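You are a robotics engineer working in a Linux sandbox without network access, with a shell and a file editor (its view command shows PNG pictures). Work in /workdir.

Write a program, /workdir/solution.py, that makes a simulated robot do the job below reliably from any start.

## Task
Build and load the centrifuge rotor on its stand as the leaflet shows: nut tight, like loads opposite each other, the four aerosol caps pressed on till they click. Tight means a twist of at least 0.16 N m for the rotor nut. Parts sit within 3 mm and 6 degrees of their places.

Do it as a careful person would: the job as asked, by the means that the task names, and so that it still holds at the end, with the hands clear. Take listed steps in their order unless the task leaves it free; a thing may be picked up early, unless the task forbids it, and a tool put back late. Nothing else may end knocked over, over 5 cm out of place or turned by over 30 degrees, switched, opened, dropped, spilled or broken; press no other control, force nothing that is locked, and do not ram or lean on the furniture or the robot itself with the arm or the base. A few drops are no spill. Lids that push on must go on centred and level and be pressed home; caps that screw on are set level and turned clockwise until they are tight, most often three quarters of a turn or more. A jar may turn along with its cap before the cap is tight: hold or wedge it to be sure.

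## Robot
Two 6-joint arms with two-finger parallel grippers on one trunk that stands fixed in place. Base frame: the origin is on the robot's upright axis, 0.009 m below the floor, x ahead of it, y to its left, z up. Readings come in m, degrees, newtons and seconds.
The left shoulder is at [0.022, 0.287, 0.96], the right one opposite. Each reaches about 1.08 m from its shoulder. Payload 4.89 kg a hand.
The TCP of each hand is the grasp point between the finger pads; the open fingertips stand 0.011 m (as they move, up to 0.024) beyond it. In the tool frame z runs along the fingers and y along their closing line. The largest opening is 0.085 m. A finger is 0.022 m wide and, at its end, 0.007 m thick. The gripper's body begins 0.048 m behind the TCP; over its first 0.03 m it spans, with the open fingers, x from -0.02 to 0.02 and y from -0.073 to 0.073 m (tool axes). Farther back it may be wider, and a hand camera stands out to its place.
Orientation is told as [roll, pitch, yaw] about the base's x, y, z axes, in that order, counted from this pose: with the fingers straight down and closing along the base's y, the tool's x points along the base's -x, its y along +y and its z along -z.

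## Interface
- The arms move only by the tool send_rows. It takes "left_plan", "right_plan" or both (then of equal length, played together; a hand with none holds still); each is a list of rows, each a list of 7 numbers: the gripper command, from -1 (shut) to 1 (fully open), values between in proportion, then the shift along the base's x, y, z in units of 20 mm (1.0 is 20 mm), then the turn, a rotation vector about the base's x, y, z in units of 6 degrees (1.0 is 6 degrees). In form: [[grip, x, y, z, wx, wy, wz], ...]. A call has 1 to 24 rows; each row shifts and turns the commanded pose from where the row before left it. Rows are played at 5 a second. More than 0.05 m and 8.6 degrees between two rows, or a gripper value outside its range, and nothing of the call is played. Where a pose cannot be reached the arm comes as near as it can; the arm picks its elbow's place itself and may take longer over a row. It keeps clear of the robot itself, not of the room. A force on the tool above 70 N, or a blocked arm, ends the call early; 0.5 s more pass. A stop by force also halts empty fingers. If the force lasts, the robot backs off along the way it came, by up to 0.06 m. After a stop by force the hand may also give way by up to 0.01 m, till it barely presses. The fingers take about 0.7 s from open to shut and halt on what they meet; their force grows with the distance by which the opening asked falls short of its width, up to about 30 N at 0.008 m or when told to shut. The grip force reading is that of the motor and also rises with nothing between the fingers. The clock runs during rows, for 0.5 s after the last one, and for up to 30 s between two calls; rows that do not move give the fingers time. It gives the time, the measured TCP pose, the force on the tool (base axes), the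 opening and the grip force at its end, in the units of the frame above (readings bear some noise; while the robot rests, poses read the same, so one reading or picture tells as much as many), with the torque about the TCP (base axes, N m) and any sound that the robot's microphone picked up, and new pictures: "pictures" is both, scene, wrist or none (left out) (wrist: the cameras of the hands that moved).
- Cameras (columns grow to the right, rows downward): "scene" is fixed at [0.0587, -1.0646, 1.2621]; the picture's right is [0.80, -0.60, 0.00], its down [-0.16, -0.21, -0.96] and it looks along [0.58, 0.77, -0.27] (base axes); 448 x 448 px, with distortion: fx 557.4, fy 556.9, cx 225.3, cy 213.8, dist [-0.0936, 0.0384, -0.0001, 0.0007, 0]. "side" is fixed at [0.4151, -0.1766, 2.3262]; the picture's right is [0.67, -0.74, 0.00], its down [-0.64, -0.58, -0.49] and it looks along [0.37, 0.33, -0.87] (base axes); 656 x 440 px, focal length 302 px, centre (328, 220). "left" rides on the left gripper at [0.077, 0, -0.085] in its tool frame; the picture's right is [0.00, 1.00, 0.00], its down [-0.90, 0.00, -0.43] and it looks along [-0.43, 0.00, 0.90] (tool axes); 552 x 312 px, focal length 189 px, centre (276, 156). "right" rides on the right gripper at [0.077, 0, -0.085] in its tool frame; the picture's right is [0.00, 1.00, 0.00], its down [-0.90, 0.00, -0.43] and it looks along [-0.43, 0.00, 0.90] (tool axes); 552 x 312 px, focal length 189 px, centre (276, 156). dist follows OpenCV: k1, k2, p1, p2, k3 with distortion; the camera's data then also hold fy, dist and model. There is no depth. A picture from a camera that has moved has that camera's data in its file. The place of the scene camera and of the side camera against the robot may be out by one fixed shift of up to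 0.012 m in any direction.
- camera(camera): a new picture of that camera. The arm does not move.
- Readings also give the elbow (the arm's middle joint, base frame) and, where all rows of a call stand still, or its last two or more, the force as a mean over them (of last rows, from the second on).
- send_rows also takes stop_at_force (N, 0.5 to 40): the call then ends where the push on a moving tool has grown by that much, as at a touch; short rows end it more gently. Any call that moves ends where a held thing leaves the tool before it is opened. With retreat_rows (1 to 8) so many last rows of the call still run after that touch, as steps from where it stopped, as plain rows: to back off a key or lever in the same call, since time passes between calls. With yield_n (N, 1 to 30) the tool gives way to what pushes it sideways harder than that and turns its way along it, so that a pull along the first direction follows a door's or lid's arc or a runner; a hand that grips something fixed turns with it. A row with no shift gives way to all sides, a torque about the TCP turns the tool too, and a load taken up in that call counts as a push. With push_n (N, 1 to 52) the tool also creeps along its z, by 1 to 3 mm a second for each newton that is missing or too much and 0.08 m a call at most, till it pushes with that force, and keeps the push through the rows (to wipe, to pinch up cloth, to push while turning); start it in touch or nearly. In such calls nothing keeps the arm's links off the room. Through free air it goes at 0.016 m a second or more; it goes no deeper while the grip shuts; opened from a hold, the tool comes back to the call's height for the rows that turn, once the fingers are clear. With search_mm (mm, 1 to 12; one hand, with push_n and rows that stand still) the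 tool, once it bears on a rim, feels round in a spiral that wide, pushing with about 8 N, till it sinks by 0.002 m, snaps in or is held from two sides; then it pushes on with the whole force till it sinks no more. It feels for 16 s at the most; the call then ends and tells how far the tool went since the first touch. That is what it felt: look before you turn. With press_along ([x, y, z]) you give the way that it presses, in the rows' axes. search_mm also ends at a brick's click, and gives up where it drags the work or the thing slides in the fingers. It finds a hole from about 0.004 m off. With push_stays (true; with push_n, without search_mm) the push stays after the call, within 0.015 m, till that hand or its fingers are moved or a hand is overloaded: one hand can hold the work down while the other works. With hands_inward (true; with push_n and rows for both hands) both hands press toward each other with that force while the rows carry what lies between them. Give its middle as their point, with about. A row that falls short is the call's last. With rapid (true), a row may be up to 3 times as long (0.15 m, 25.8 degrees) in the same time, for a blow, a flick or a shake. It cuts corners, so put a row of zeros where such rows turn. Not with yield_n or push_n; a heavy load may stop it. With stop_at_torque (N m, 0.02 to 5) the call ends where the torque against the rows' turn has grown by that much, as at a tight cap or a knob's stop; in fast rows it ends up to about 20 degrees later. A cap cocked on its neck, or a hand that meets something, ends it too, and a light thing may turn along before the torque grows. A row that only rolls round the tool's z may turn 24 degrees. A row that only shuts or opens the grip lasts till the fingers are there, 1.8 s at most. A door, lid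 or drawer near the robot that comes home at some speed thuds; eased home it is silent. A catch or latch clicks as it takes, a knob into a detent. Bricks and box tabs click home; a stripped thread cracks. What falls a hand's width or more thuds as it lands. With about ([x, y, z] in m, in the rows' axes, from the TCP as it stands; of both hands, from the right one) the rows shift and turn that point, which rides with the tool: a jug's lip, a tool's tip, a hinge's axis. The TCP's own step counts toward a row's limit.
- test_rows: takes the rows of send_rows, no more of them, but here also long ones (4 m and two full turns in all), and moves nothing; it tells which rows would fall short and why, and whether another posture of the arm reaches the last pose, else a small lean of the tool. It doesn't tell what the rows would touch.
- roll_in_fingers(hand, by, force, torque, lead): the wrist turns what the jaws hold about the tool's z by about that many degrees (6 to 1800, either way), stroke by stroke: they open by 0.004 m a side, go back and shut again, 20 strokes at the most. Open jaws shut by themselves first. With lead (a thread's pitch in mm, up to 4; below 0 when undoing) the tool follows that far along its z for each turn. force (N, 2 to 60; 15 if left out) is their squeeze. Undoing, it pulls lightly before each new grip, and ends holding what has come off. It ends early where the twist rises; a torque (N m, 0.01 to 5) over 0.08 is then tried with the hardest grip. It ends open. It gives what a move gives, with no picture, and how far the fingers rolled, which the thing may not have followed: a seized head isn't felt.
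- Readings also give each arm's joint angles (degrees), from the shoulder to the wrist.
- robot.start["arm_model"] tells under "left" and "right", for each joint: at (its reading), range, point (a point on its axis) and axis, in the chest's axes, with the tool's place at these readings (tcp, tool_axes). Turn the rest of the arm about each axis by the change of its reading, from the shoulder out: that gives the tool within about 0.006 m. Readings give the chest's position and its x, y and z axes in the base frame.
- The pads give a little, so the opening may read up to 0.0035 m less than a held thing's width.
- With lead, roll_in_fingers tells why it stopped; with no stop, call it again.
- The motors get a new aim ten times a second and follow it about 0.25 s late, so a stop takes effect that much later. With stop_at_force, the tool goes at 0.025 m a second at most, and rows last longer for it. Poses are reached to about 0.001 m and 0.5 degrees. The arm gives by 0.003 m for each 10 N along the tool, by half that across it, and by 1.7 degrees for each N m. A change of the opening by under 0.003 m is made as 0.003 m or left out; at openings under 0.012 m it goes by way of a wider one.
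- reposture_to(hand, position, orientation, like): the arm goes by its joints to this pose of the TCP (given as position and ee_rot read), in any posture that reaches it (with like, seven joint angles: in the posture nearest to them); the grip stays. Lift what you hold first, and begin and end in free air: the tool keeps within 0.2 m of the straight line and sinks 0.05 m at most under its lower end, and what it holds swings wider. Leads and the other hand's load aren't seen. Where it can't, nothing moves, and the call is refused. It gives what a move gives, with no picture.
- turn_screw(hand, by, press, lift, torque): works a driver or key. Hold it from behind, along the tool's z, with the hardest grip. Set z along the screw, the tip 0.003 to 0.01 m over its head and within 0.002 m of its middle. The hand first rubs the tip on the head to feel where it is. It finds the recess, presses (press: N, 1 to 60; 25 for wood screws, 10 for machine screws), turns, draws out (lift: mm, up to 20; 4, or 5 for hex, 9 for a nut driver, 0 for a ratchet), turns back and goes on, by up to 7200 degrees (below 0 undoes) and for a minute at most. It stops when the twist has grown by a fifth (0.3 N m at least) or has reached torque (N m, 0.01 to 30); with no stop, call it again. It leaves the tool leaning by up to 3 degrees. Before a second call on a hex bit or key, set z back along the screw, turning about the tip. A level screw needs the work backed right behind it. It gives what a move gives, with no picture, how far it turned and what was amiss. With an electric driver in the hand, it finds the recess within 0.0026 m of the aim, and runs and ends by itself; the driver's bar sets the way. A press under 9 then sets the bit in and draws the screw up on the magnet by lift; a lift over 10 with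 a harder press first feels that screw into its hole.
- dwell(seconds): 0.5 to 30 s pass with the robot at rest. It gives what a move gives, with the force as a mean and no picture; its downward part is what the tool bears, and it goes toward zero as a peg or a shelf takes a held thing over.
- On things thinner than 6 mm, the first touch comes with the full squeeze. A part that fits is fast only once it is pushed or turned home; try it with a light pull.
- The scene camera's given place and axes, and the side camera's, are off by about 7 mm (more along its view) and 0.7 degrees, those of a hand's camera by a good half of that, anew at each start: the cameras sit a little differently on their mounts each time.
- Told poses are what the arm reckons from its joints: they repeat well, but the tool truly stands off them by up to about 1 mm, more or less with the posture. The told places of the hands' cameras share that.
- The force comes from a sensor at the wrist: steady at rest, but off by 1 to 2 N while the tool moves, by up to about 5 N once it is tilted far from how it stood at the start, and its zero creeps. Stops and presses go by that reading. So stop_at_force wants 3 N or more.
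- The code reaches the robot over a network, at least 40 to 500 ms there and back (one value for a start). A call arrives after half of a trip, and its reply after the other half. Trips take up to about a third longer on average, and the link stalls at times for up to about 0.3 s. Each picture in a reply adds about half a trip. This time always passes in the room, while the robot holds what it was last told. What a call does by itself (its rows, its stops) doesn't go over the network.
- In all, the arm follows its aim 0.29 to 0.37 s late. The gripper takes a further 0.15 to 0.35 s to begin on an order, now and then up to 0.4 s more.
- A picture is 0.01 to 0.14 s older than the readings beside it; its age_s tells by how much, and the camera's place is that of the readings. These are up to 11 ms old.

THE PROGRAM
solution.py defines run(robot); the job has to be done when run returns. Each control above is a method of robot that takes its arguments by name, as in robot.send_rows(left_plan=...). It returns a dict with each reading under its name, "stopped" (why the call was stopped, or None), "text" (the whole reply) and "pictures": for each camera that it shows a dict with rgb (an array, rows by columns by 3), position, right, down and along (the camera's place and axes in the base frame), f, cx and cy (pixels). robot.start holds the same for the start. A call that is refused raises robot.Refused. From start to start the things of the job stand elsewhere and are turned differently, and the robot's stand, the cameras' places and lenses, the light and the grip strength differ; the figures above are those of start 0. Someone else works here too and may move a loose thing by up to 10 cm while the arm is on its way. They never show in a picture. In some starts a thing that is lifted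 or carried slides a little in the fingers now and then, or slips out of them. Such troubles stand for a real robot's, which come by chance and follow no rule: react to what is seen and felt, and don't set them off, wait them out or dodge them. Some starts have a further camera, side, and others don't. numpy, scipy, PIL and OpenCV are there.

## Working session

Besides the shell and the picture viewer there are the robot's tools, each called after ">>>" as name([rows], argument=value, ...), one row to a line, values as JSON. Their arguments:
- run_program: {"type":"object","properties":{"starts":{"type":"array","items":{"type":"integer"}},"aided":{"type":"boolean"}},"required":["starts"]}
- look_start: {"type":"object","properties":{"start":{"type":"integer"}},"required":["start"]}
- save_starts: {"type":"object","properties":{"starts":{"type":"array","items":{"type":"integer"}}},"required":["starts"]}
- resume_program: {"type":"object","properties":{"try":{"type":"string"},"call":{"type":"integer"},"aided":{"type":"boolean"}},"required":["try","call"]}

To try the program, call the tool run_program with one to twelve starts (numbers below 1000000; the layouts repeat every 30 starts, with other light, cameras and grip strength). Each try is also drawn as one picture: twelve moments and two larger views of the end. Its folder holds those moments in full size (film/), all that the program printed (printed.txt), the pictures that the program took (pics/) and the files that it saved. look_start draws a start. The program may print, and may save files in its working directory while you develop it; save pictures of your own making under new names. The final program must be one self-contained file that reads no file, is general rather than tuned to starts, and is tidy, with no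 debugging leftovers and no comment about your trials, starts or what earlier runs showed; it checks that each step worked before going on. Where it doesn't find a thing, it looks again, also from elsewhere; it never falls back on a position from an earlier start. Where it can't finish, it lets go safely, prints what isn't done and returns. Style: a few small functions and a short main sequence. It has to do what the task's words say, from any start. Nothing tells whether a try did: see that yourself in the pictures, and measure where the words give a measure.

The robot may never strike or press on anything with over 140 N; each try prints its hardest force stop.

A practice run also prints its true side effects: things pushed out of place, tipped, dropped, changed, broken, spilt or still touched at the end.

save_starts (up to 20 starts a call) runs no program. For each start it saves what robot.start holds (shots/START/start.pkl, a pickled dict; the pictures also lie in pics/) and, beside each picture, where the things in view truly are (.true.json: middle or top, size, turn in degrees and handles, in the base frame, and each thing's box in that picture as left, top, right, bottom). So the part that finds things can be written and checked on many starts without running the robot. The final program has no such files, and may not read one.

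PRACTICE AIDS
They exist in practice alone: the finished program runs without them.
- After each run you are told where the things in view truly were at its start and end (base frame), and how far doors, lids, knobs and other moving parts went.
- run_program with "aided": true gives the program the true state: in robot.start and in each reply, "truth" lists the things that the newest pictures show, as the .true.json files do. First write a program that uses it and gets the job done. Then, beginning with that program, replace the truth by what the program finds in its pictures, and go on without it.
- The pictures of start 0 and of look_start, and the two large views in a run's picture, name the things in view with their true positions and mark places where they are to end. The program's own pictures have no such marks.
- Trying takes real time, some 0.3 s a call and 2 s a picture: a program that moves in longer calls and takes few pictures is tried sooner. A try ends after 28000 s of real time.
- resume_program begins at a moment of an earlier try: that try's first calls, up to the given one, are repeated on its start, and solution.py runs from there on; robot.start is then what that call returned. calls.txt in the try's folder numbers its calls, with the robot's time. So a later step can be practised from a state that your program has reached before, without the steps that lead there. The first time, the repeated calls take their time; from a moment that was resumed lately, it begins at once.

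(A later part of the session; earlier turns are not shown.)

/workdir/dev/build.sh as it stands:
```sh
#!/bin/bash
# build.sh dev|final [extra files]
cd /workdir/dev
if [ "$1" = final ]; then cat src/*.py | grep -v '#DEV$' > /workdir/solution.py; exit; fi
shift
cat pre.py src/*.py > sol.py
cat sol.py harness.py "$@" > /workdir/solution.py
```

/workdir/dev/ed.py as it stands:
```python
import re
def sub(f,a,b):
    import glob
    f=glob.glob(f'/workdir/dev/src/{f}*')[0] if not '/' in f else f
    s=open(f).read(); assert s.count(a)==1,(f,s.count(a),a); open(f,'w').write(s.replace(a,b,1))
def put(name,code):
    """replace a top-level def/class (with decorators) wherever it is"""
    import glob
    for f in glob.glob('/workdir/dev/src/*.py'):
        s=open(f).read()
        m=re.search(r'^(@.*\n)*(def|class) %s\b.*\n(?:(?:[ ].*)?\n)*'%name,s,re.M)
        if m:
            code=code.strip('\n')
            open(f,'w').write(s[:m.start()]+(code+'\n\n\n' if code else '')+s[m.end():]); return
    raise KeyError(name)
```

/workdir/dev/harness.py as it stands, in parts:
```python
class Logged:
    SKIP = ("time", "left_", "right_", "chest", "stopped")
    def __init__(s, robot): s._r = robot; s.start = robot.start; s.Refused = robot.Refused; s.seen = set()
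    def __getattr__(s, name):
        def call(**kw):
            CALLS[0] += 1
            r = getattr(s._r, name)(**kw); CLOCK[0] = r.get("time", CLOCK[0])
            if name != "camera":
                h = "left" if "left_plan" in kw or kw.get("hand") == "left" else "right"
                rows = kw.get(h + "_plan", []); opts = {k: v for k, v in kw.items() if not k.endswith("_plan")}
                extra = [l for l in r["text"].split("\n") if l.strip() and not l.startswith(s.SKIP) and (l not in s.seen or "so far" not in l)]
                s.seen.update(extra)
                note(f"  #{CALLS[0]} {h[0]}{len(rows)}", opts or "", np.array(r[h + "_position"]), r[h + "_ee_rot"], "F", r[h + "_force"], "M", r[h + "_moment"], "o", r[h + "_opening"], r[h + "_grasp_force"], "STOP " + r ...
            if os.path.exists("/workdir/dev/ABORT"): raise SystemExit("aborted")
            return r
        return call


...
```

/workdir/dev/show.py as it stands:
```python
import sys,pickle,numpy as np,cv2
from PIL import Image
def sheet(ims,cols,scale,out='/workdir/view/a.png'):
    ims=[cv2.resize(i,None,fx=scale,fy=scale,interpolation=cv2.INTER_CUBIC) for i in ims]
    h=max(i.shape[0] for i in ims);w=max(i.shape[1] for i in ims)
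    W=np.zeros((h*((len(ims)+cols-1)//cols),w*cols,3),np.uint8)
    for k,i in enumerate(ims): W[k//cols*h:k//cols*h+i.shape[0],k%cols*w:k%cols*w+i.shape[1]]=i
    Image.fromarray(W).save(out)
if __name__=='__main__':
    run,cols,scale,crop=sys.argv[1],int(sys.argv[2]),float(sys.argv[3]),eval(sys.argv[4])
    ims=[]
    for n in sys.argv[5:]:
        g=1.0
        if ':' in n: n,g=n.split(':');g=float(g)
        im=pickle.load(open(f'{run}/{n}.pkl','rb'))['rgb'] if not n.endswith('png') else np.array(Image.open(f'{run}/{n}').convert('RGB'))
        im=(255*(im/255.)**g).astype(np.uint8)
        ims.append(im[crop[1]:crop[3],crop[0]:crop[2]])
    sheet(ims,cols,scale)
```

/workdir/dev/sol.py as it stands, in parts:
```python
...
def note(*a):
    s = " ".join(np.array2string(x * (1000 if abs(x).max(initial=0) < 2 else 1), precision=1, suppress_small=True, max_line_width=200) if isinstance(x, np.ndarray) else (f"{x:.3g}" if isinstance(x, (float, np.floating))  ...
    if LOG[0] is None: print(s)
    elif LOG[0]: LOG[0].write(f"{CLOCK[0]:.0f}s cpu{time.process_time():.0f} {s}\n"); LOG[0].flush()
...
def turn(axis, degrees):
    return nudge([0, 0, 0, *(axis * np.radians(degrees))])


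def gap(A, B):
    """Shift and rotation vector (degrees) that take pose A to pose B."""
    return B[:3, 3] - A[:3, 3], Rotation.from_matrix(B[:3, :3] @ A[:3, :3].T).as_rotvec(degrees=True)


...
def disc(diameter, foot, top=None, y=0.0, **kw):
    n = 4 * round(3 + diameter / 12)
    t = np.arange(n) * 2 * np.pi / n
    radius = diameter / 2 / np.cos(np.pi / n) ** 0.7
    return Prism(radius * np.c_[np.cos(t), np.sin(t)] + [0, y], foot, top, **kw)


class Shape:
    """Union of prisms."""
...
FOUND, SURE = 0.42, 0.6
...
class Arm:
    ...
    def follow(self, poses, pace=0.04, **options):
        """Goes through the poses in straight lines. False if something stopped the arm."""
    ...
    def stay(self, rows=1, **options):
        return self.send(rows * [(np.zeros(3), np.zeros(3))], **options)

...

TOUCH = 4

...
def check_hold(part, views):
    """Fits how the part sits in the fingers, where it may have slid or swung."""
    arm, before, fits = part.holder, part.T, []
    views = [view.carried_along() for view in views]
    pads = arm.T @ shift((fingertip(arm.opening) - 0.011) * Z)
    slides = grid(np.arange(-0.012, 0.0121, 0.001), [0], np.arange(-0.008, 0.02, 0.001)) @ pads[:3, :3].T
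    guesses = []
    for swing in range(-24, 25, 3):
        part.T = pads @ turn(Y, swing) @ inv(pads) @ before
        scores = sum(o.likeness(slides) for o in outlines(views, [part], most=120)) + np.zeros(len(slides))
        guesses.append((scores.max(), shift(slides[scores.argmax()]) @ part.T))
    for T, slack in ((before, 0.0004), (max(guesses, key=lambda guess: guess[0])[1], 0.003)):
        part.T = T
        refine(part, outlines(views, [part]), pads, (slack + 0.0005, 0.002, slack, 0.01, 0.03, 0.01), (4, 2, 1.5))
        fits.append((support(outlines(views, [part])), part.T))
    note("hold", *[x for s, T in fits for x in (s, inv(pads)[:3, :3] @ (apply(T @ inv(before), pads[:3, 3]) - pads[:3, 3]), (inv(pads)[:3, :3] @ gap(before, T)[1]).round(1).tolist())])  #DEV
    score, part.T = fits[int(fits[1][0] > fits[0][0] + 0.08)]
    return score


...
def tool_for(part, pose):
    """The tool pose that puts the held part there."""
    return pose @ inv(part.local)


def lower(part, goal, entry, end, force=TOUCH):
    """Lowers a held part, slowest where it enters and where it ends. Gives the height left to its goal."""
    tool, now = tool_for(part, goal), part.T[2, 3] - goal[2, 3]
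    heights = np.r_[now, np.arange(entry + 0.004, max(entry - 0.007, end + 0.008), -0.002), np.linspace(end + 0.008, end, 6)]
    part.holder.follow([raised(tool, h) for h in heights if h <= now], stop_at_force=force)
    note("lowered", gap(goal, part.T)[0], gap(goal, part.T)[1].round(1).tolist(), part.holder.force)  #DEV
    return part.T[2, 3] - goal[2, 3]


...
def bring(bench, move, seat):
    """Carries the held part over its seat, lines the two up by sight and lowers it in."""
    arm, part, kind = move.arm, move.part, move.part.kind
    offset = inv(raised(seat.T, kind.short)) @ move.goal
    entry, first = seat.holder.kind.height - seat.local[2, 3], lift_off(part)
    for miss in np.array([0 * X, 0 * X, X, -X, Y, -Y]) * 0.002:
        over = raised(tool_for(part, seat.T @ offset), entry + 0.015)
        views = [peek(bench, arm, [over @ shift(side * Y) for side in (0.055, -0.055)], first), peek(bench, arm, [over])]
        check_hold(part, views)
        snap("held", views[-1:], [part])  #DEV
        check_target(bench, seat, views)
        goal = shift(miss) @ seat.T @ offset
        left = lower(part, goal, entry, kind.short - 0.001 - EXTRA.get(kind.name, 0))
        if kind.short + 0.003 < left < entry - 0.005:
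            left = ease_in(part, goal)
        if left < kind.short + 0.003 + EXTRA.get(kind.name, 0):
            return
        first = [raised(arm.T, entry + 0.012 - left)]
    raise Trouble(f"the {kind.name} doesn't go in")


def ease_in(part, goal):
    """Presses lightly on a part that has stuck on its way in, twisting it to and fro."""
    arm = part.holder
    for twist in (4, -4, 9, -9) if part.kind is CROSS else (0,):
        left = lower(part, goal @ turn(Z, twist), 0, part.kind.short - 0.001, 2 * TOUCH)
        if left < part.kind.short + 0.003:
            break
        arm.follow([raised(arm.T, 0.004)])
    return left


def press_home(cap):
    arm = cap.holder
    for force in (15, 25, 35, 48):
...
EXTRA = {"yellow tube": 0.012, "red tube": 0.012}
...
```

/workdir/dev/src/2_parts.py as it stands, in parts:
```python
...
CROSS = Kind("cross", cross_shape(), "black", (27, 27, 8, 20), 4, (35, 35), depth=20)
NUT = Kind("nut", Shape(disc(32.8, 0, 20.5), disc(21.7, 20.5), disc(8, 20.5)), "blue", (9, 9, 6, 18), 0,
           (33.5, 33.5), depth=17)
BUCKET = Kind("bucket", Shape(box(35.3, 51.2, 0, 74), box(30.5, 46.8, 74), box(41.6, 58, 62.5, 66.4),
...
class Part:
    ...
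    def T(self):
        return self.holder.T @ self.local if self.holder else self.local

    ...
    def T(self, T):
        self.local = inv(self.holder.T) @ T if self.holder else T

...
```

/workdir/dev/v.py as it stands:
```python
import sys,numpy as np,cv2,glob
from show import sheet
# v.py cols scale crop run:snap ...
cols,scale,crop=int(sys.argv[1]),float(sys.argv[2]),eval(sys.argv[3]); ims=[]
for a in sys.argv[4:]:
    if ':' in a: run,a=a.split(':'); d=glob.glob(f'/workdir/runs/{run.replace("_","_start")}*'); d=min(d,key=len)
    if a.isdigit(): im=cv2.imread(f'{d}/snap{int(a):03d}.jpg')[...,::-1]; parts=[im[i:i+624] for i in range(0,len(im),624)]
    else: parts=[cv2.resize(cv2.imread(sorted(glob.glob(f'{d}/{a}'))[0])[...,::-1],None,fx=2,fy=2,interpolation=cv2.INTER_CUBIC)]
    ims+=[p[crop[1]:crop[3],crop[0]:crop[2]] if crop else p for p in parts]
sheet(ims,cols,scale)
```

```bash
cd /workdir/dev; df -h /workdir | tail -1; du -sh ../runs/009_start0; python - <<'E'
from ed import *
sub('2_','''Shape(disc(32.8, 0, 20.5), disc(21.7, 20.5), disc(8, 20.5)), "blue", (9, 9, 6, 18), 0,
           (33.5, 33.5), depth=17)''','''Shape(disc(20, 0, 4), disc(32.5, 4, 20), disc(21.7, 20), disc(8, 20)), "blue", (9, 9, 6, 18), 0,
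           (33, 33), depth=16)''')
put('ease_in','''
def ease_in(part, goal):
    """Feels for the way in with a light push; the cross is twisted to and fro till it takes the drive."""
    arm, push = part.holder, {"push_n": 6, "press_along": [0, 0, -1]}
    for twist in (0,) if part.kind is not CROSS or part.T[2, 3] > goal[2, 3] + 0.02 else (5, -10, 17, -24):
        if part.T[2, 3] - goal[2, 3] > part.kind.short + SEATED:
            if twist:
                arm.follow([tool_for(part, part.T @ turn(Z, twist * t)) for t in np.linspace(0.1, 1, 10)], **push)
            else:
                arm.stay(3, search_mm=4, **push)
    note("eased", gap(goal, part.T)[0], gap(goal, part.T)[1].round(1).tolist())  #DEV
    return part.T[2, 3] - goal[2, 3]
''')
sub('8_','''        if kind.short + 0.003 < left < entry - 0.005:''','''        if kind.short + SEATED + EXTRA.get(kind.name, 0) < left < entry + 0.002:''')
sub('8_','left < kind.short + 0.003 + EXTRA','left < kind.short + SEATED + EXTRA')
sub('8_','TOUCH = 4','TOUCH, SEATED = 4, 0.002')
sub('8_',', part.holder.force)  #DEV',')  #DEV')
sub('2_','(33, 33), depth=16)','(33, 33), depth=16, short=7.5)')
sub('8_','fits[1][0] > fits[0][0] + 0.08','fits[1][0] > max(fits[0][0] + 0.12, FOUND)')
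sub('/workdir/dev/harness.py','SKIP = ("time", ','SKIP = ("left joints allow", "right joints allow", "time", ')
sub('/workdir/dev/harness.py','"STOP " + r["stopped"] if','"STOP " + r["stopped"].split(";")[0][11:].replace("the force on the tool changed by as much as was asked", "touch") if')
sub('/workdir/dev/harness.py','''            if name != "camera":''','''            rec = dict(r); rec["pictures"] = {k: {a: b for a, b in p.items() if a != "rgb"} for k, p in r.get("pictures", {}).items()}
            with open("replies.pkl", "ab") as f: pickle.dump((name, kw, rec), f)
            if name != "camera":''')
E
./build.sh dev
```

```text
/dev/vda        252G  1.7G   80G   3% /
14M	../runs/009_start0
```

>>> run_program(starts=[0,1])

```text
start 0: the program ran to its end; ended at 69 s after 39 calls; force stops 0; side effects: none; picture: runs/010_start0/film.png
truly, at the start (base frame, m): rotor stand middle [0.849, -0.04, 0.804], turned -86.0 degrees; rotor cross middle [0.89, -0.305, 0.772], turned -100.0 degrees; rotor bucket middle [0.933, 0.159, 0.786], turned -90.0 degrees; yellow tube adapter middle [0.996, -0.015, 0.791], turned 29.0 degrees; short yellow sample tube middle [0.727, -0.243, 0.795], turned -86.0 degrees; short yellow sample tube middle [0.73, -0.281, 0.795], turned -86.0 degrees; rotor bucket middle [0.849, 0.154, 0.786], turned -155.0 degrees; red tube adapter middle [0.66, 0.097, 0.791], turned 141.0 degrees; long red sample tube middle [0.732, -0.319, 0.808], turned -86.0 degrees; rotor bucket middle [0.624, 0.341, 0.786], turned -109.0 degrees; yellow tube adapter middle [0.973, 0.318, 0.791], turned 17.0 degrees; short yellow sample tube middle [0.734, -0.357, 0.795], turned -86.0 degrees; short yellow sample tube middle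 [0.737, -0.395, 0.795], turned -86.0 degrees; rotor bucket middle [0.895, 0.316, 0.786], turned -173.0 degrees; red tube adapter middle [0.775, 0.131, 0.791], turned -140.0 degrees; long red sample tube middle [0.739, -0.433, 0.808], turned -86.0 degrees
truly, at the end (base frame, m): rotor stand middle [0.849, -0.04, 0.804], turned -86.0 degrees; rotor cross middle [0.905, -0.39, 0.772], turned -101.0 degrees; rotor bucket middle [0.933, 0.159, 0.786], turned -90.0 degrees; yellow tube adapter middle [0.996, -0.015, 0.791], turned 29.0 degrees; short yellow sample tube middle [0.727, -0.243, 0.795], turned -86.0 degrees; short yellow sample tube middle [0.73, -0.281, 0.795], turned -86.0 degrees; rotor bucket middle [0.849, 0.154, 0.786], turned -155.0 degrees; red tube adapter middle [0.66, 0.097, 0.791], turned 141.0 degrees; long red sample tube middle [0.732, -0.319, 0.808], turned -86.0 degrees; rotor bucket middle [0.624, 0.341, 0.786], turned -109.0 degrees; yellow tube adapter middle [0.973, 0.318, 0.791], turned 17.0 degrees; short yellow sample tube middle [0.734, -0.357, 0.795], turned -86.0 degrees; short yellow sample tube middle [0.737, -0.395, 0.795], turned -86.0 degrees; rotor bucket middle [0.895, 0.316, 0.786], turned -173.0 degrees; red tube adapter middle [0.775, 0.131, 0.791], turned -140.0 degrees; long red sample tube middle [0.739, -0.433, 0.808], turned -86.0 degrees
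tall
    pick(bench, move)
    ~~~~^^^^^^^^^^^^^
  File "solution.py", line 1141, in pick
    grip(arm, grasp.width)
    ~~~~^^^^^^^^^^^^^^^^^^
  File "solution.py", line 1125, in grip
    raise Trouble("the fingers didn't close on the part")
<run_path>.Trouble: the fingers didn't close on the part

start 1: the program ran to its end; ended at 853 s after 415 calls; force stops 0; side effects: sr cap3 is still touched; picture: runs/010_start1/film.png
truly, at the start (base frame, m): rotor stand middle [0.889, -0.026, 0.793], turned -89.0 degrees; rotor cross middle [0.912, -0.339, 0.761], turned -161.0 degrees; rotor bucket middle [0.923, 0.153, 0.775], turned -105.0 degrees; yellow tube adapter middle [0.694, 0.111, 0.779], turned 54.0 degrees; short yellow sample tube middle [0.758, -0.224, 0.784], turned -89.0 degrees; short yellow sample tube middle [0.759, -0.262, 0.784], turned -89.0 degrees; rotor bucket middle [0.975, 0.26, 0.775], turned -153.0 degrees; red tube adapter middle [0.736, -0.1, 0.779], turned 30.0 degrees; long red sample tube middle [0.76, -0.3, 0.796], turned -89.0 degrees; rotor bucket middle [0.675, 0.316, 0.775], turned 169.0 degrees; yellow tube adapter middle [0.898, 0.231, 0.779], turned -103.0 degrees; short yellow sample tube middle [0.76, -0.338, 0.784], turned -89.0 degrees; short yellow sample tube middle [0.761, -0.376, 0.784], turned -89.0 degrees; rotor bucket middle [0.853, 0.349, 0.775], turned -145.0 degrees; red tube adapter middle [1.03, 0.171, 0.779], turned -128.0 degrees; long red sample tube middle [0.762, -0.414, 0.796], turned -89.0 degrees
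truly, at the end (base frame, m): rotor stand middle [0.889, -0.026, 0.793], turned -89.0 degrees; rotor cross middle [0.889, -0.027, 0.811], turned -180.0 degrees; rotor bucket middle [0.888, -0.099, 0.788], turned -90.0 degrees; yellow tube adapter middle [0.889, 0.046, 0.799], turned 90.0 degrees; short yellow sample tube middle [0.9, 0.042, 0.83], turned -45.0 degrees; short yellow sample tube middle [0.878, 0.043, 0.83], turned -90.0 degrees; rotor bucket middle [0.818, -0.026, 0.789], turned -180.0 degrees; red tube adapter middle [0.961, -0.028, 0.798], turned 0.0 degrees; long red sample tube middle [0.961, -0.029, 0.824], turned -75.0 degrees; rotor bucket middle [0.962, -0.027, 0.789], turned -180.0 degrees; yellow tube adapter middle [0.889, -0.099, 0.797], turned -90.0 degrees; short yellow sample tube middle [0.901, -0.098, 0.829], turned -14.0 degrees; short yellow sample tube middle [0.877, -0.098, 0.829], turned -15.0 degrees; rotor bucket middle [0.89, 0.047, 0.789], turned -90.0 degrees; red tube adapter middle [0.817, -0.026, 0.798], turned -180.0 degrees; long red sample tube middle [0.816, -0.026, 0.824], turned -60.0 degrees
371, in run
    install(bench, seat)
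    ~~~~~~~^^^^^^^^^^^^^
  File "solution.py", line 1271, in install
    bring(bench, move, seat)
    ~~~~~^^^^^^^^^^^^^^^^^^^
  File "solution.py", line 1238, in bring
    raise Trouble(f"the {kind.name} doesn't go in")
<run_path>.Trouble: the cap doesn't go in
```

```bash
cd /workdir/runs; sed -n '/checkpoint/,/Traceback/p' 010_start0/log.txt | cut -c1-200; sed -n '/checkpoint call .* nut/,/checkpoint call .* bucket/p' 010_start1/log.txt | cut -d' ' -f1,3- | grep -E "hold|lowered|eased|stroke|search|torque" | cut -c1-330 | grep -v "r18 {'stop_at_torque': 0.12} .* [0-9.]* $"; grep -A6 "stroke False" 010_start1/log.txt | cut -c1-200;  sed -n '/checkpoint call .* bucket/,/Traceback/p' 010_start1/log.txt | cut -d' ' -f3- | grep -E "^plan|^hold|lowered|eased|seated|search|heard|press " | sed 's/np.float64//; s/  */ /g' | cut -c1-130 | head -60
```

```text
60s cpu7 == checkpoint call 34 cross
60s cpu7 plan cross 3.36 right (np.float64(0.035), 10) [ 890.3 -304.4    0. ] [849.9 -38.9  50. ] True
63s cpu7   #35 r11  [ 908.3 -302.9  852.7] [0.0, -9.8, 5.2] F [0.0, 1.1, 0.1] M [-0.14, 0.04, -0.05] o 0.0463 0.1 
63s cpu7 [2] pick cross [ 0.3 -0.   0. ] [ 0.   0.  42.5] 0.756
65s cpu7   #37 r1  [ 889.1 -303.8  834.7] [0.0, -9.9, 5.1] F [0.1, 1.1, -0.3] M [-0.14, 0.04, -0.01] o 0.0463 0 
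67s cpu7   #38 r1 {'stop_at_force': 4} [ 888.9 -304.4  798.9] [0.0, -9.8, 5.1] F [-0.5, 0.8, -0.3] M [-0.1, -0.02, -0.01] o 0.0463 0 
69s cpu7   #39 r1  [ 888.9 -304.4  799. ] [0.0, -9.8, 5.1] F [-0.1, 0.6, -0.7] M [-0.08, 0.02, -0.01] o 0 22 
69s cpu7 Traceback (most recent call last):
94s hold 0.714 [-0.3 -0.3 -0. ] [0.0, 0.6, -0.0] 0.631 [-0.7 -0.2  0.8] [0.0, -1.9, -0.0]
97s lowered [0.3 0.1 7.5] [0.1, 0.2, 0.2]
97s stroke 14 right 152
112s stroke True 144 0.007 [ -600. -1100.     0.] [130. -50.  80.]
124s stroke True 144 0.0065 [-4.3  0.2 -0.1] [60. 70. 40.]
136s stroke True 144 0.006 [-3.6  0.1  0.1] [110. 200.  60.]
147s stroke True 144 0.0055 [-3.8  0.3  0.1] [ 60. -50.  80.]
160s stroke True 144 0.005 [-4.7 -0.6  0.4] [110.  50.  60.]
173s stroke True 144 0.0045 [ 0.2  3.3 -0.2] [ 20. 120.  50.]
185s stroke True 144 0.004 [-3.7  0.3 -0.1] [170.  70.  70.]
198s stroke True 144 0.0035 [-5.1  0.6 -0.5] [ 40. -20.  70.]
210s stroke True 144 0.003 [-3.8  0.3  0.2] [90. 70. 70.]
222s stroke True 144 0.0025 [-3.9  0.2  0.5] [100.  40.  70.]
235s stroke True 144 0.002 [-4.1 -0.2  0.2] [80. 60. 60.]
247s stroke True 144 0.0015 [-3.4  0.7  0.4] [130. 120.  60.]
260s stroke True 144 0.001 [-3.3  0.   0.3] [190. 200.  60.]
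272s stroke True 144 0.000501 [-3.   0.8  0.1] [ 80. 180.  40.]
284s   #120 r18 {'stop_at_torque': 0.12} [885.6 -24.9 864.1] [0.1, -19.9, -26.3] F [-1.8, -0.4, -0.2] M [0.02, 0.02, -0.21] o 0.0331 31 STOP row 18 (right hand): the torque grew by the amount asked
284s stroke False 128 5.64e-05 [-1800.  -400.  -200.] [  20.   20. -210.]
294s   #125 r24 {'stop_at_torque': 0.25} [889.9 -31.8 863.5] [-0.1, -19.9, 96.2] F [0.6, -0.5, -0.6] M [0.05, 0.15, -0.19] o 0.0331 31.8 STOP row 4 (right hand): the torque grew by the amount asked
284s cpu9 stroke False 128 5.64e-05 [-1800.  -400.  -200.] [  20.   20. -210.]
285s cpu9   #121 r3  [885.6 -24.9 864.1] [0.1, -19.9, -25.9] F [-0.4, -1.0, 0.0] M [0.06, 0.01, -0.2] o 0.0331 31.8 
286s cpu9   #122 r1  [885.6 -24.9 864.1] [0.1, -19.9, -25.9] F [-0.2, -0.3, -0.4] M [0.03, -0.02, 0.02] o 0.0439 0.1 
290s cpu9   #123 r17  [889.9 -31.6 863.5] [-0.2, -20.0, 99.3] F [0.8, 0.1, -0.1] M [0.01, 0.14, 0.05] o 0.0439 0.1 
292s cpu9   #124 r1  [890.1 -31.8 863.5] [-0.2, -20.0, 99.1] F [1.6, 0.6, 0.2] M [-0.03, 0.15, 0.0] o 0.0331 31.9 
294s cpu9   #125 r24 {'stop_at_torque': 0.25} [889.9 -31.8 863.5] [-0.1, -19.9, 96.2] F [0.6, -0.5, -0.6] M [0.05, 0.15, -0.19] o 0.0331 31.8 STOP row 4 (right hand): the torque grew by the amount ask
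295s cpu9   #126 r3  [889.9 -31.8 863.5] [-0.1, -19.9, 96.2] F [0.2, -0.4, -0.3] M [0.05, 0.2, -0.18] o 0.0331 31.6 
plan bucket 4.47 left ((0.058), 30) [675.6 316.1 0. ] [961.5 -26. 16.2] True
hold 0.769 [ 0.2 -0.3 0. ] [0.0, -0.5, -0.0] 0.769 [ 0.1 -0.3 0.1] [0.0, -0.5, -0.0]
lowered [ 0.8 0.9 58.2] [0.2, -0.0, 0.0]
 #141 l3 {'search_mm': 4, 'push_n': 6, 'press_along': [0, 0, -1]} [958.1 -25.7 829.3] [-0.6, -28.2, 0.8] F [0.2, 0.0, 1.5] M [0.05
eased [-1.2 -0.7 0.9] [-0.4, 1.2, 0.1]
[16] seated bucket 0.598
plan bucket 3.79 left ((0.041600000000000005), 10) [853.3 348.7 0. ] [888.2 45.2 16.2] True
hold 0.706 [-0.4 -0.4 -0.1] [-0.1, 0.1, 0.0] 0.706 [-0.3 -0.3 -0.4] [-0.0, 0.1, 0.0]
lowered [-0.2 -0.1 2.2] [-0.1, 0.1, 0.2]
[21] seated bucket 0.774
plan bucket 4.5 left ((0.041600000000000005), 30) [923.4 152.1 0. ] [890.1 -99.2 16.2] True
hold 0.776 [-0.4 0.1 -0.1] [-0.0, -0.1, 0.2] 0.774 [-0.2 0.1 -0.6] [-0.0, -0.3, 0.1]
lowered [-0.4 0.2 2.3] [0.2, 0.2, -0.1]
[26] seated bucket 0.643
plan bucket 3.82 left ((0.058), 10) [975.7 259.8 0. ] [817.2 -27. 16.2] True
hold 0.724 [-0.5 -0.5 0. ] [-0.1, 0.2, 0.0] 0.621 [-3.2 -0.3 1.5] [-0.0, 2.3, 0.0]
lowered [-0.1 0.7 2.8] [0.3, -0.1, -0.1]
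[31] seated bucket 0.801
plan yellow adapter 3.73 left ((0.0287), 10) [694.1 110.3 0. ] [889.1 45.3 23.2] True
hold 0.868 [-0.3 -0.2 -0. ] [0.1, 0.1, -0.1] 0.871 [-0.4 -0.2 -0. ] [0.1, 0.2, -0.1]
lowered [ 0. -0.5 7.8] [-0.2, -0.0, 0.2]
[36] seated yellow adapter 0
plan yellow adapter 4.42 left ((0.0287), 30) [898.6 230.9 0. ] [890.3 -98.7 23.2] True
hold 0.92 [ 0.1 -0.5 -0.1] [-0.1, 0.3, -0.1] 0.922 [ 0.3 -0.5 -0.5] [-0.0, 0.1, -0.1]
lowered [ 0.5 -0.3 8.6] [-0.2, 0.1, 0.1]
[41] seated yellow adapter 0
plan red adapter 4.3 right ((0.044700000000000004), 30) [ 735.9 -100.3 0. ] [961.7 -26. 23.2] True
hold 0.794 [-0.6 0.2 -0.1] [-0.0, 0.6, 0.1] 0.846 [-0.7 0.3 -0.3] [0.0, 0.8, 0.0]
lowered [ 0. -0. 8.3] [-0.0, 0.3, 0.1]
[46] seated red adapter 0
plan red adapter 4.65 left ((0.0287), 30) [1030.9 170.2 0. ] [817.7 -27.3 23.2] True
hold 0.901 [-0.1 0.1 -0.1] [-0.0, -0.1, -0.2] 0.894 [-0.1 0.1 -0.2] [-0.0, -0.2, -0.2]
lowered [ 0.2 -0.1 8.9] [0.2, -0.2, -0.0]
[51] seated red adapter 0
plan red tube 4.1 right ((0.0193), 30) [ 759.7 -300.8 4. ] [962. -26.9 23.8] True
hold 0.653 [-0.6 -0.4 -0. ] [0.1, -0.7, -0.0] 0.611 [-5.7 -0.4 5.1] [-0.0, 2.5, 0.0]
lowered [ 0.6 -0.1 7.8] [-0.1, -0.0, 0.2]
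[56] seated red tube 0.431
plan yellow tube 3.77 left ((0.016300000000000002), 20) [ 758.1 -224.9 4. ] [900.7 45.1 48.8] True
hold 0.531 [-0.1 -0.7 0.1] [-0.2, -1.7, 0.1] 0.626 [-2.9 -0.9 3.6] [-0.1, -0.4, 0.0]
lowered [ 0.6 -0.7 0.7] [-0.1, -0.3, 0.0]
[61] seated yellow tube 0.614
plan yellow tube 3.68 right ((0.016300000000000002), 20) [ 758.8 -262.8 4. ] [876.6 45. 48.8] True
hold 0.649 [-1. -0.2 -0. ] [-0.2, -1.2, 0.1] 0.715 [-3.8 -0.3 3.7] [-0.3, 0.2, 0.1]
lowered [0.6 0.2 1.1] [0.1, 0.0, -0.0]
[66] seated yellow tube 0.534
plan yellow tube 3.5 right ((0.016300000000000002), 10) [ 760.1 -338.9 4. ] [901.5 -98.2 48.8] True
hold 0.698 [-0.9 -0.3 -0. ] [-0.1, -1.4, 0.0] 0.729 [-3.8 -0.4 3.9] [-0.1, -0.4, 0.0]
lowered [0.4 0.4 0.7] [-0.1, -0.1, 0.2]
[71] seated yellow tube 0.7
plan yellow tube 3.54 right ((0.016300000000000002), 10) [ 761. -377.1 4. ] [878. -99.2 48.8] True
hold 0.715 [-1. 0. -0.1] [0.2, -1.7, -0.0] 0.769 [-4. 0.1 3.6] [0.2, -0.5, -0.0]
lowered [ 0.7 -0.2 1.3] [0.1, 0.0, 0.2]
[76] seated yellow tube 0.637
plan red tube 3.26 right ((0.0193), 0) [ 762. -415.4 4. ] [818.9 -27.3 23.8] True
hold 0.643 [-0.6 -0.3 -0.1] [-0.1, 0.4, -0.0] 0.649 [-0.4 -0.3 -0.5] [-0.1, 0.3, -0.0]
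lowered [ 0.3 -0. 7.9] [0.0, 0.1, 0.3]
[81] seated red tube 0.317
plan cap 5.18 left ((0.058), 40) [795.8 127.7 0. ] [962.8 -26.9 79.3] True
hold 0.678 [-0.4 0. -0.2] [0.0, 0.4, 0.1] 0.481 [-1.8 0.1 -1. ] [-0.1, 4.8, 0.1]
```

```bash
cd /workdir/runs; grep -h "#141 " 010_start1/log.txt | cut -c150-; sed -n '/checkpoint call .* cap/,/Traceback/p' 010_start1/log.txt | cut -d' ' -f3- | grep -E "^plan|^hold|lowered|eased|seated|search|heard|push_n|mouth|target" | sed "s/np.float64//; s/  */ /g; s/, 'press_along': .0, 0, -1.//" | cut -c1-300 | head -48; cd ../dev; python v.py 4 0.9 "(340,100,780,560)" 010_1:14 16 54 56 59 66 84 86 89 91 94 96
```

```text
-0.01] o 0.058 31.2 STOP row 3 (left hand): it sank and bears again, or is held from two sides the left tool went since the first touch: [-0.0002, -0.0003, -0.0571]
plan cap 5.18 left ((0.058), 40) [795.8 127.7 0. ] [962.8 -26.9 79.3] True
mouth [194.9 333.3]
hold 0.678 [-0.4 0. -0.2] [0.0, 0.4, 0.1] 0.481 [-1.8 0.1 -1. ] [-0.1, 4.8, 0.1]
[84] target bucket [-0.5 0.1 0.1] [0.0, 0.8, -0.1] 0.45
lowered [-0.4 -0.3 8.1] [0.1, -0.3, -0.1]
 #334 l3 {'search_mm': 4, 'push_n': 6} [956.1 -28.2 879.6] [0.5, -40.5, 0.0] F [-0.2, 0.5, 2.7] M [0.01, 0.05, 0.04] o 0.0588 31.4 STOP row 3 (left hand): it sank and bears again, or is held from two sides the left tool went since the first touch: [-0.0013, -0.001, -0.0061]
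eased [-1.5 -0.8 2. ] [0.5, -0.4, -0.6]
hold 0.736 [ 0.1 -0.2 -0.2] [-0.0, 0.5, -0.0] 0.595 [-1.4 0. 0.1] [-0.0, 5.3, 0.0]
[86] target bucket [ 0.2 -0.9 0. ] [0.0, 0.1, -0.1] 0.441
lowered [-0.4 -0.6 8.1] [-0.0, 0.3, -0.0]
 #340 l3 {'search_mm': 4, 'push_n': 6} [955.7 -28.8 879.3] [0.7, -40.8, 0.3] F [0.1, -0.1, 2.6] M [0.01, 0.02, 0.03] o 0.0588 31.3 STOP row 3 (left hand): it sank and bears again, or is held from two sides the left tool went since the first touch: [-0.0028, -0.0009, -0.0062]
eased [-2.7 -0.6 1.8] [0.6, -0.2, -0.1]
 #341 l6 {'push_n': 15} [955.8 -28.6 878.4] [0.5, -41.4, 0.4] F [0.3, 0.5, 14.7] M [0.1, 0.04, 0.03] o 0.0588 31.3 
 #342 l6 {'push_n': 25} [956. -28.7 877.5] [0.2, -41.4, 0.6] F [0.5, 1.1, 24.2] M [0.03, 0.34, 0.02] o 0.0588 31.4 heard: snap
 #343 l6 {'push_n': 35} [956.8 -28.3 876.8] [0.2, -42.2, 0.6] F [-1.1, 2.2, 33.5] M [0.07, 0.05, -0.06] o 0.0588 32.1 
 #344 l6 {'push_n': 48} [956.6 -28.4 868.4] [0.1, -41.1, 0.7] F [1.5, 2.2, 44.1] M [0.1, 1.0, -0.07] o 0.0588 32.3 
[87] target bucket [ 2.3 -0.9 0.3] [0.0, -2.8, 0.1] 0.625
[88] seated cap 0.641
plan cap 5.16 left ((0.058), -50) [743.3 9.1 21.1] [887.8 43.9 79.3] True
mouth [232. 284.8]
hold 0.695 [-0.9 -0.4 -0.5] [-0.2, -0.3, 0.1] 0.732 [-9.2 0.1 6.1] [-0.1, 0.0, 0.1]
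[91] target bucket [0. 0. 0.] [0.0, 0.0, 0.0] 0
lowered [0.3 0.3 8.8] [-0.1, -0.1, -0.3]
 #359 l3 {'search_mm': 4, 'push_n': 6} [888.4 47.8 879.6] [-0.7, 48.3, 89.6] F [-0.1, 1.4, 1.9] M [-0.26, -0.03, 0.01] o 0.0588 31.3 STOP row 3 (left hand): it sank and bears again, or is held from two sides the left tool went since the first touch: [0.0012, -0.0002, -0.0065]
eased [1.6 0.5 1.9] [0.4, -0.4, -0.3]
 #360 l6 {'push_n': 15} [888.9 48.3 879.1] [-1.0, 48.6, 89.4] F [-0.8, 1.7, 14.4] M [-0.32, 0.04, 0.01] o 0.0588 31.1 
 #361 l6 {'push_n': 25} [888.6 48.7 878. ] [-0.9, 49.0, 89.4] F [-2.5, 3.3, 24.1] M [-0.39, 0.21, 0.0] o 0.0588 31.3 heard: snap
 #362 l6 {'push_n': 35} [889.1 49.8 877.5] [-1.0, 49.4, 89.3] F [-4.1, 3.7, 34.9] M [-0.57, 0.32, -0.03] o 0.0588 31.9 
 #363 l6 {'push_n': 48} [889.6 49.7 862. ] [-0.8, 49.4, 89.4] F [-3.8, 3.0, 35.8] M [-0.53, 0.47, -0.1] o 0.0588 31.6 
[92] target bucket [-0.7 0.1 0. ] [-0.0, -0.0, -0.3] 0.57
[93] seated cap 0.427
plan cap 8.53 left ((0.058), 50) [722.1 355.5 21.1] [710. 70. 0.] False
mouth [289.5 150.4]
hold 0.714 [ 0.3 -0.1 -0.1] [0.0, 1.0, -0.0] 0.769 [ 0.7 -0.1 -1.2] [0.0, -0.3, -0.0]
lowered [ 0. -0.5 1. ] [-0.0, -0.1, -0.2]
plan cap 3.42 right ((0.042), 10) [710.1 69.5 -0. ] [888.8 -98.7 79.2] True
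mouth [200. 208.6]
hold 0.679 [-0.3 0.3 -0.2] [0.1, -0.3, 0.1] 0.728 [-0.6 0.3 -0.6] [0.2, 0.5, 0.1]
[99] target bucket [-0.6 -0.5 0. ] [0.0, -0.8, 0.0] 0.563
lowered [ 3.4 -0.3 51. ] [0.3, -0.9, -0.0]
hold 0.454 [0.7 0.1 0.2] [0.5, -0.4, -0.4] 0.727 [-1.7 -0.4 -5.5] [0.1, 1.5, -0.1]
[101] target bucket [-0. -0.8 0.1] [0.0, -0.5, 0.0] 0.646
lowered [ 1. 0.2 54.3] [0.1, 0.3, -0.2]
hold 0.437 [-0.4 0.1 -0.2] [0.1, -0.2, 0.1] 0.694 [-1.6 0.3 -2.7] [-0.1, 2.7, -0.2]
[103] target bucket [-0. 0.7 -0. ] [0.0, 0.7, -0.5] 0.636
lowered [-0.2 -0.1 53.9] [0.0, 0.4, 0.3]
hold 0.517 [-0.1 -0.4 -0.2] [0.2, -0.3, 0.1] 0.746 [-0.7 -0.1 -2.5] [-0.0, 2.7, -0.1]
[105] target bucket [ 0.9 -0.5 0.1] [-0.0, -0.6, -0.2] 0.536
```

View /workdir/view/a.png

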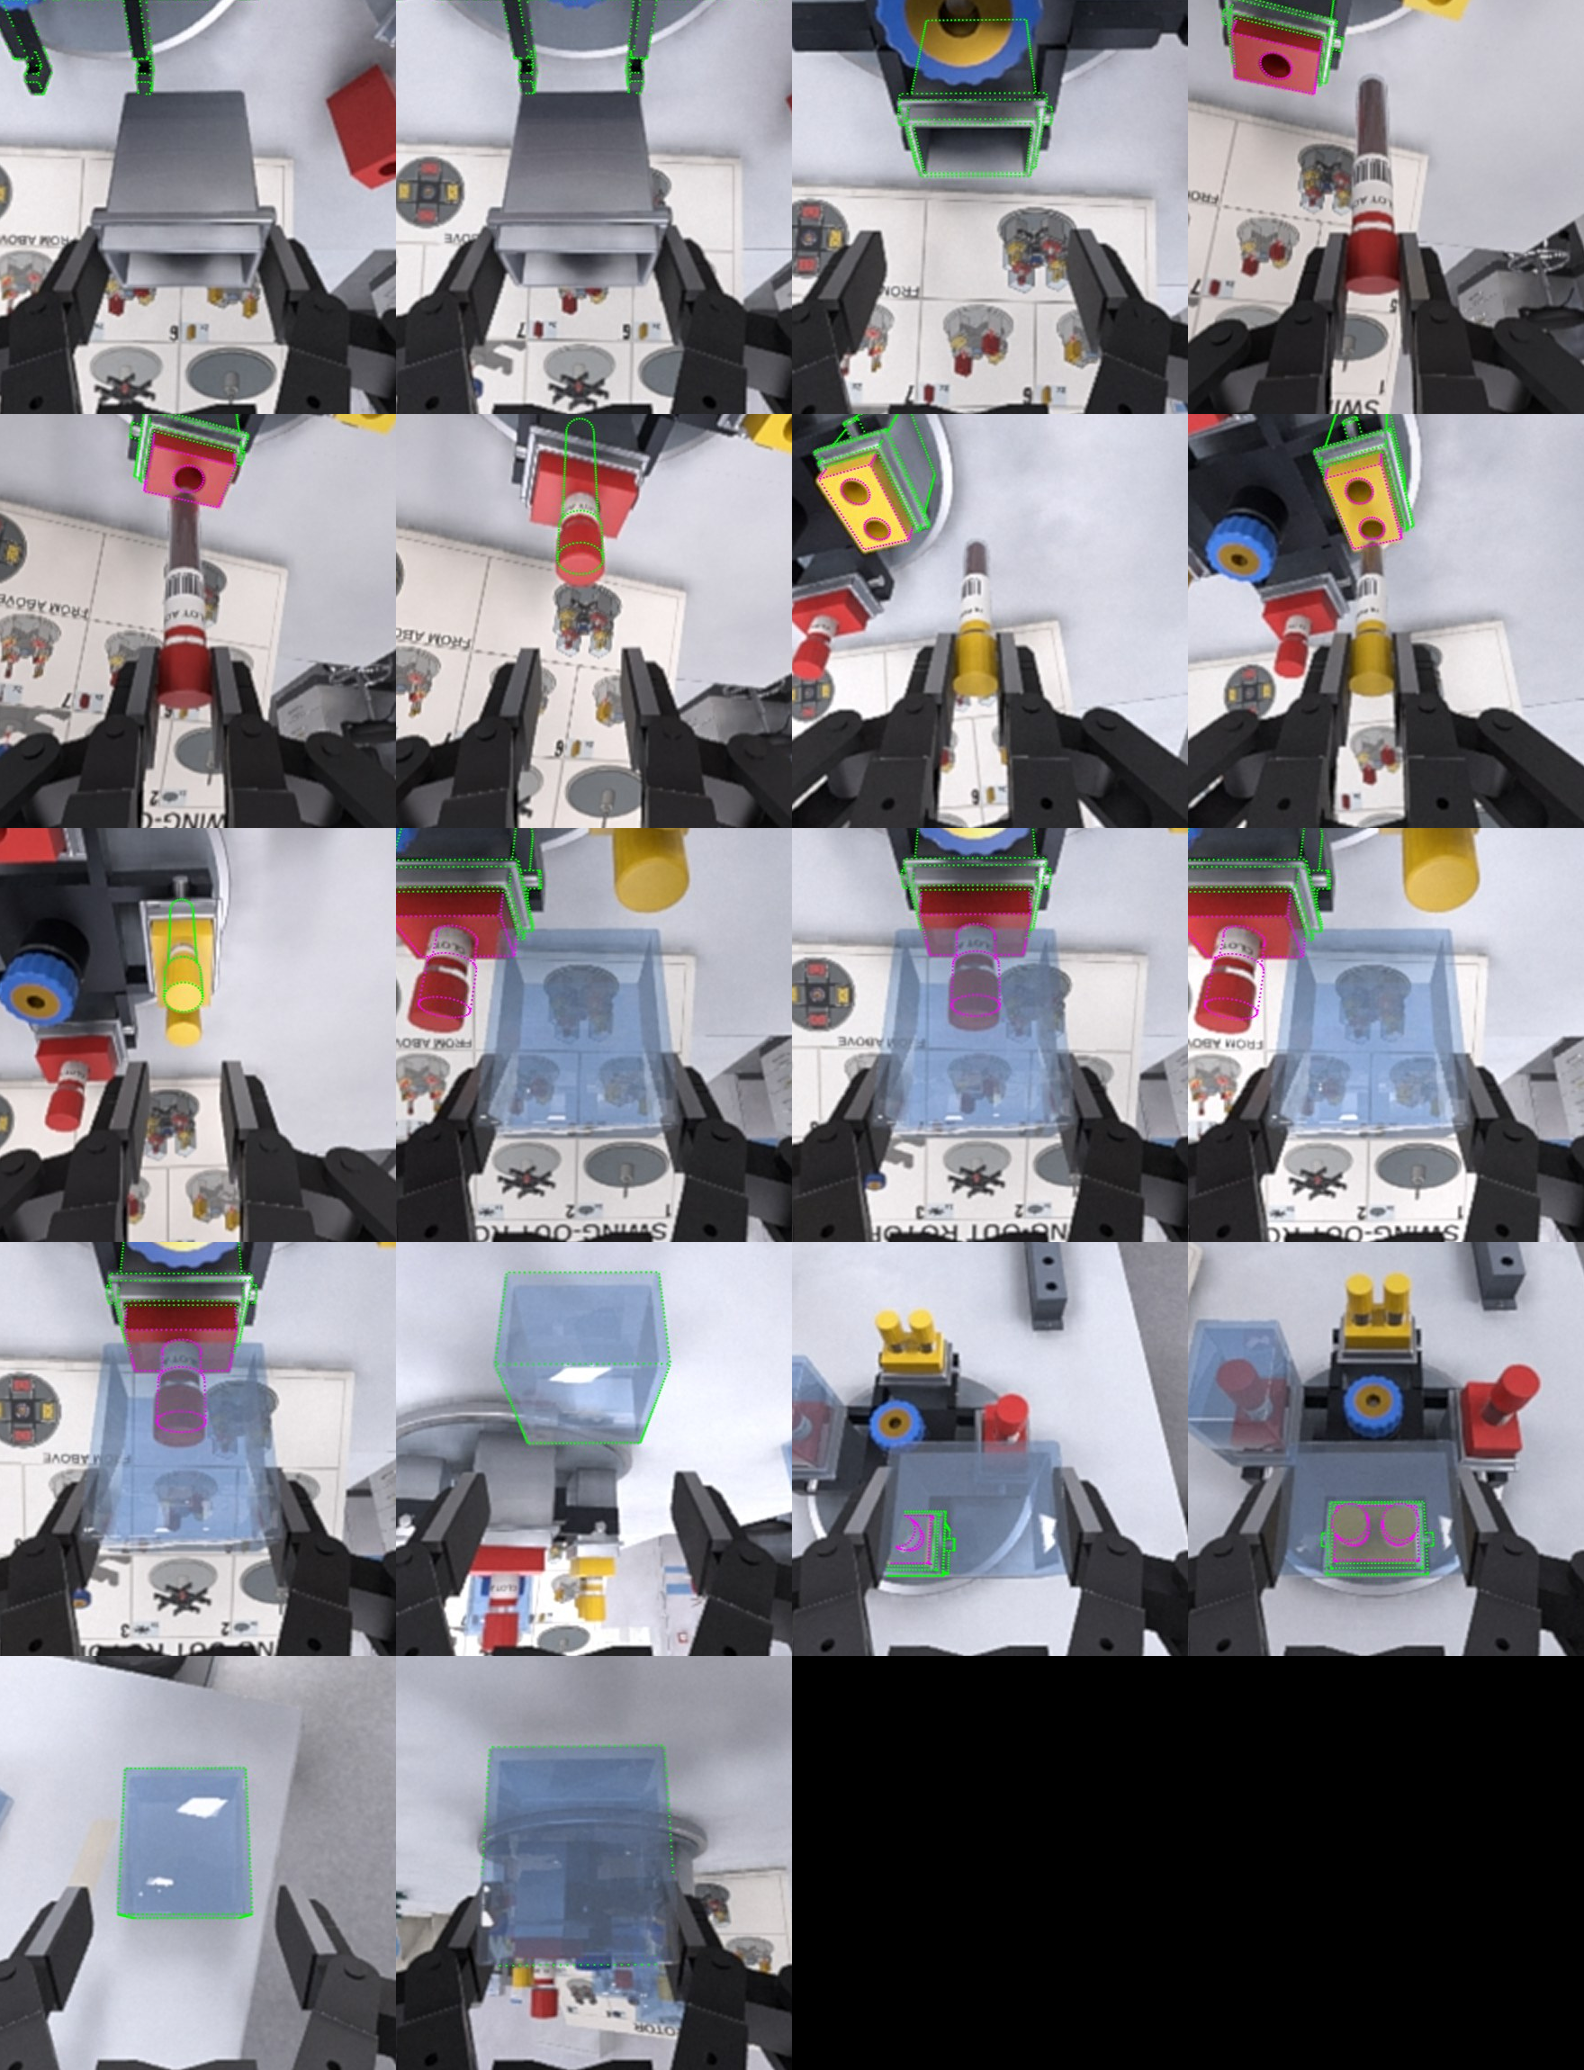

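```bash
cd /workdir/dev; python v.py 2 0.75 "()" 010_1:93 99 101 2>&1; ls ../runs/010_start1/pics | tail -3; sed -n '/checkpoint call .* cap/,/Traceback/p' ../runs/010_start1/log.txt | grep -E "#36[3-6]" | cut -c1-200
```

```text
464_right.png
466_right.json
466_right.png
766s cpu20   #363 l6 {'push_n': 48, 'press_along': [0, 0, -1]} [889.6  49.7 862. ] [-0.8, 49.4, 89.4] F [-3.8, 3.0, 35.8] M [-0.53, 0.47, -0.1] o 0.0588 31.6 
769s cpu20   #364 l1  [889.8  49.4 862.7] [-0.7, 49.5, 89.4] F [0.0, 1.8, -0.2] M [-0.25, 0.0, -0.01] o 0.0701 0.1 
770s cpu20   #365 l3  [889.   54.1 880.3] [-0.7, 48.2, 89.4] F [-0.3, 1.4, -0.3] M [-0.22, -0.04, 0.02] o 0.0701 0.1 
```

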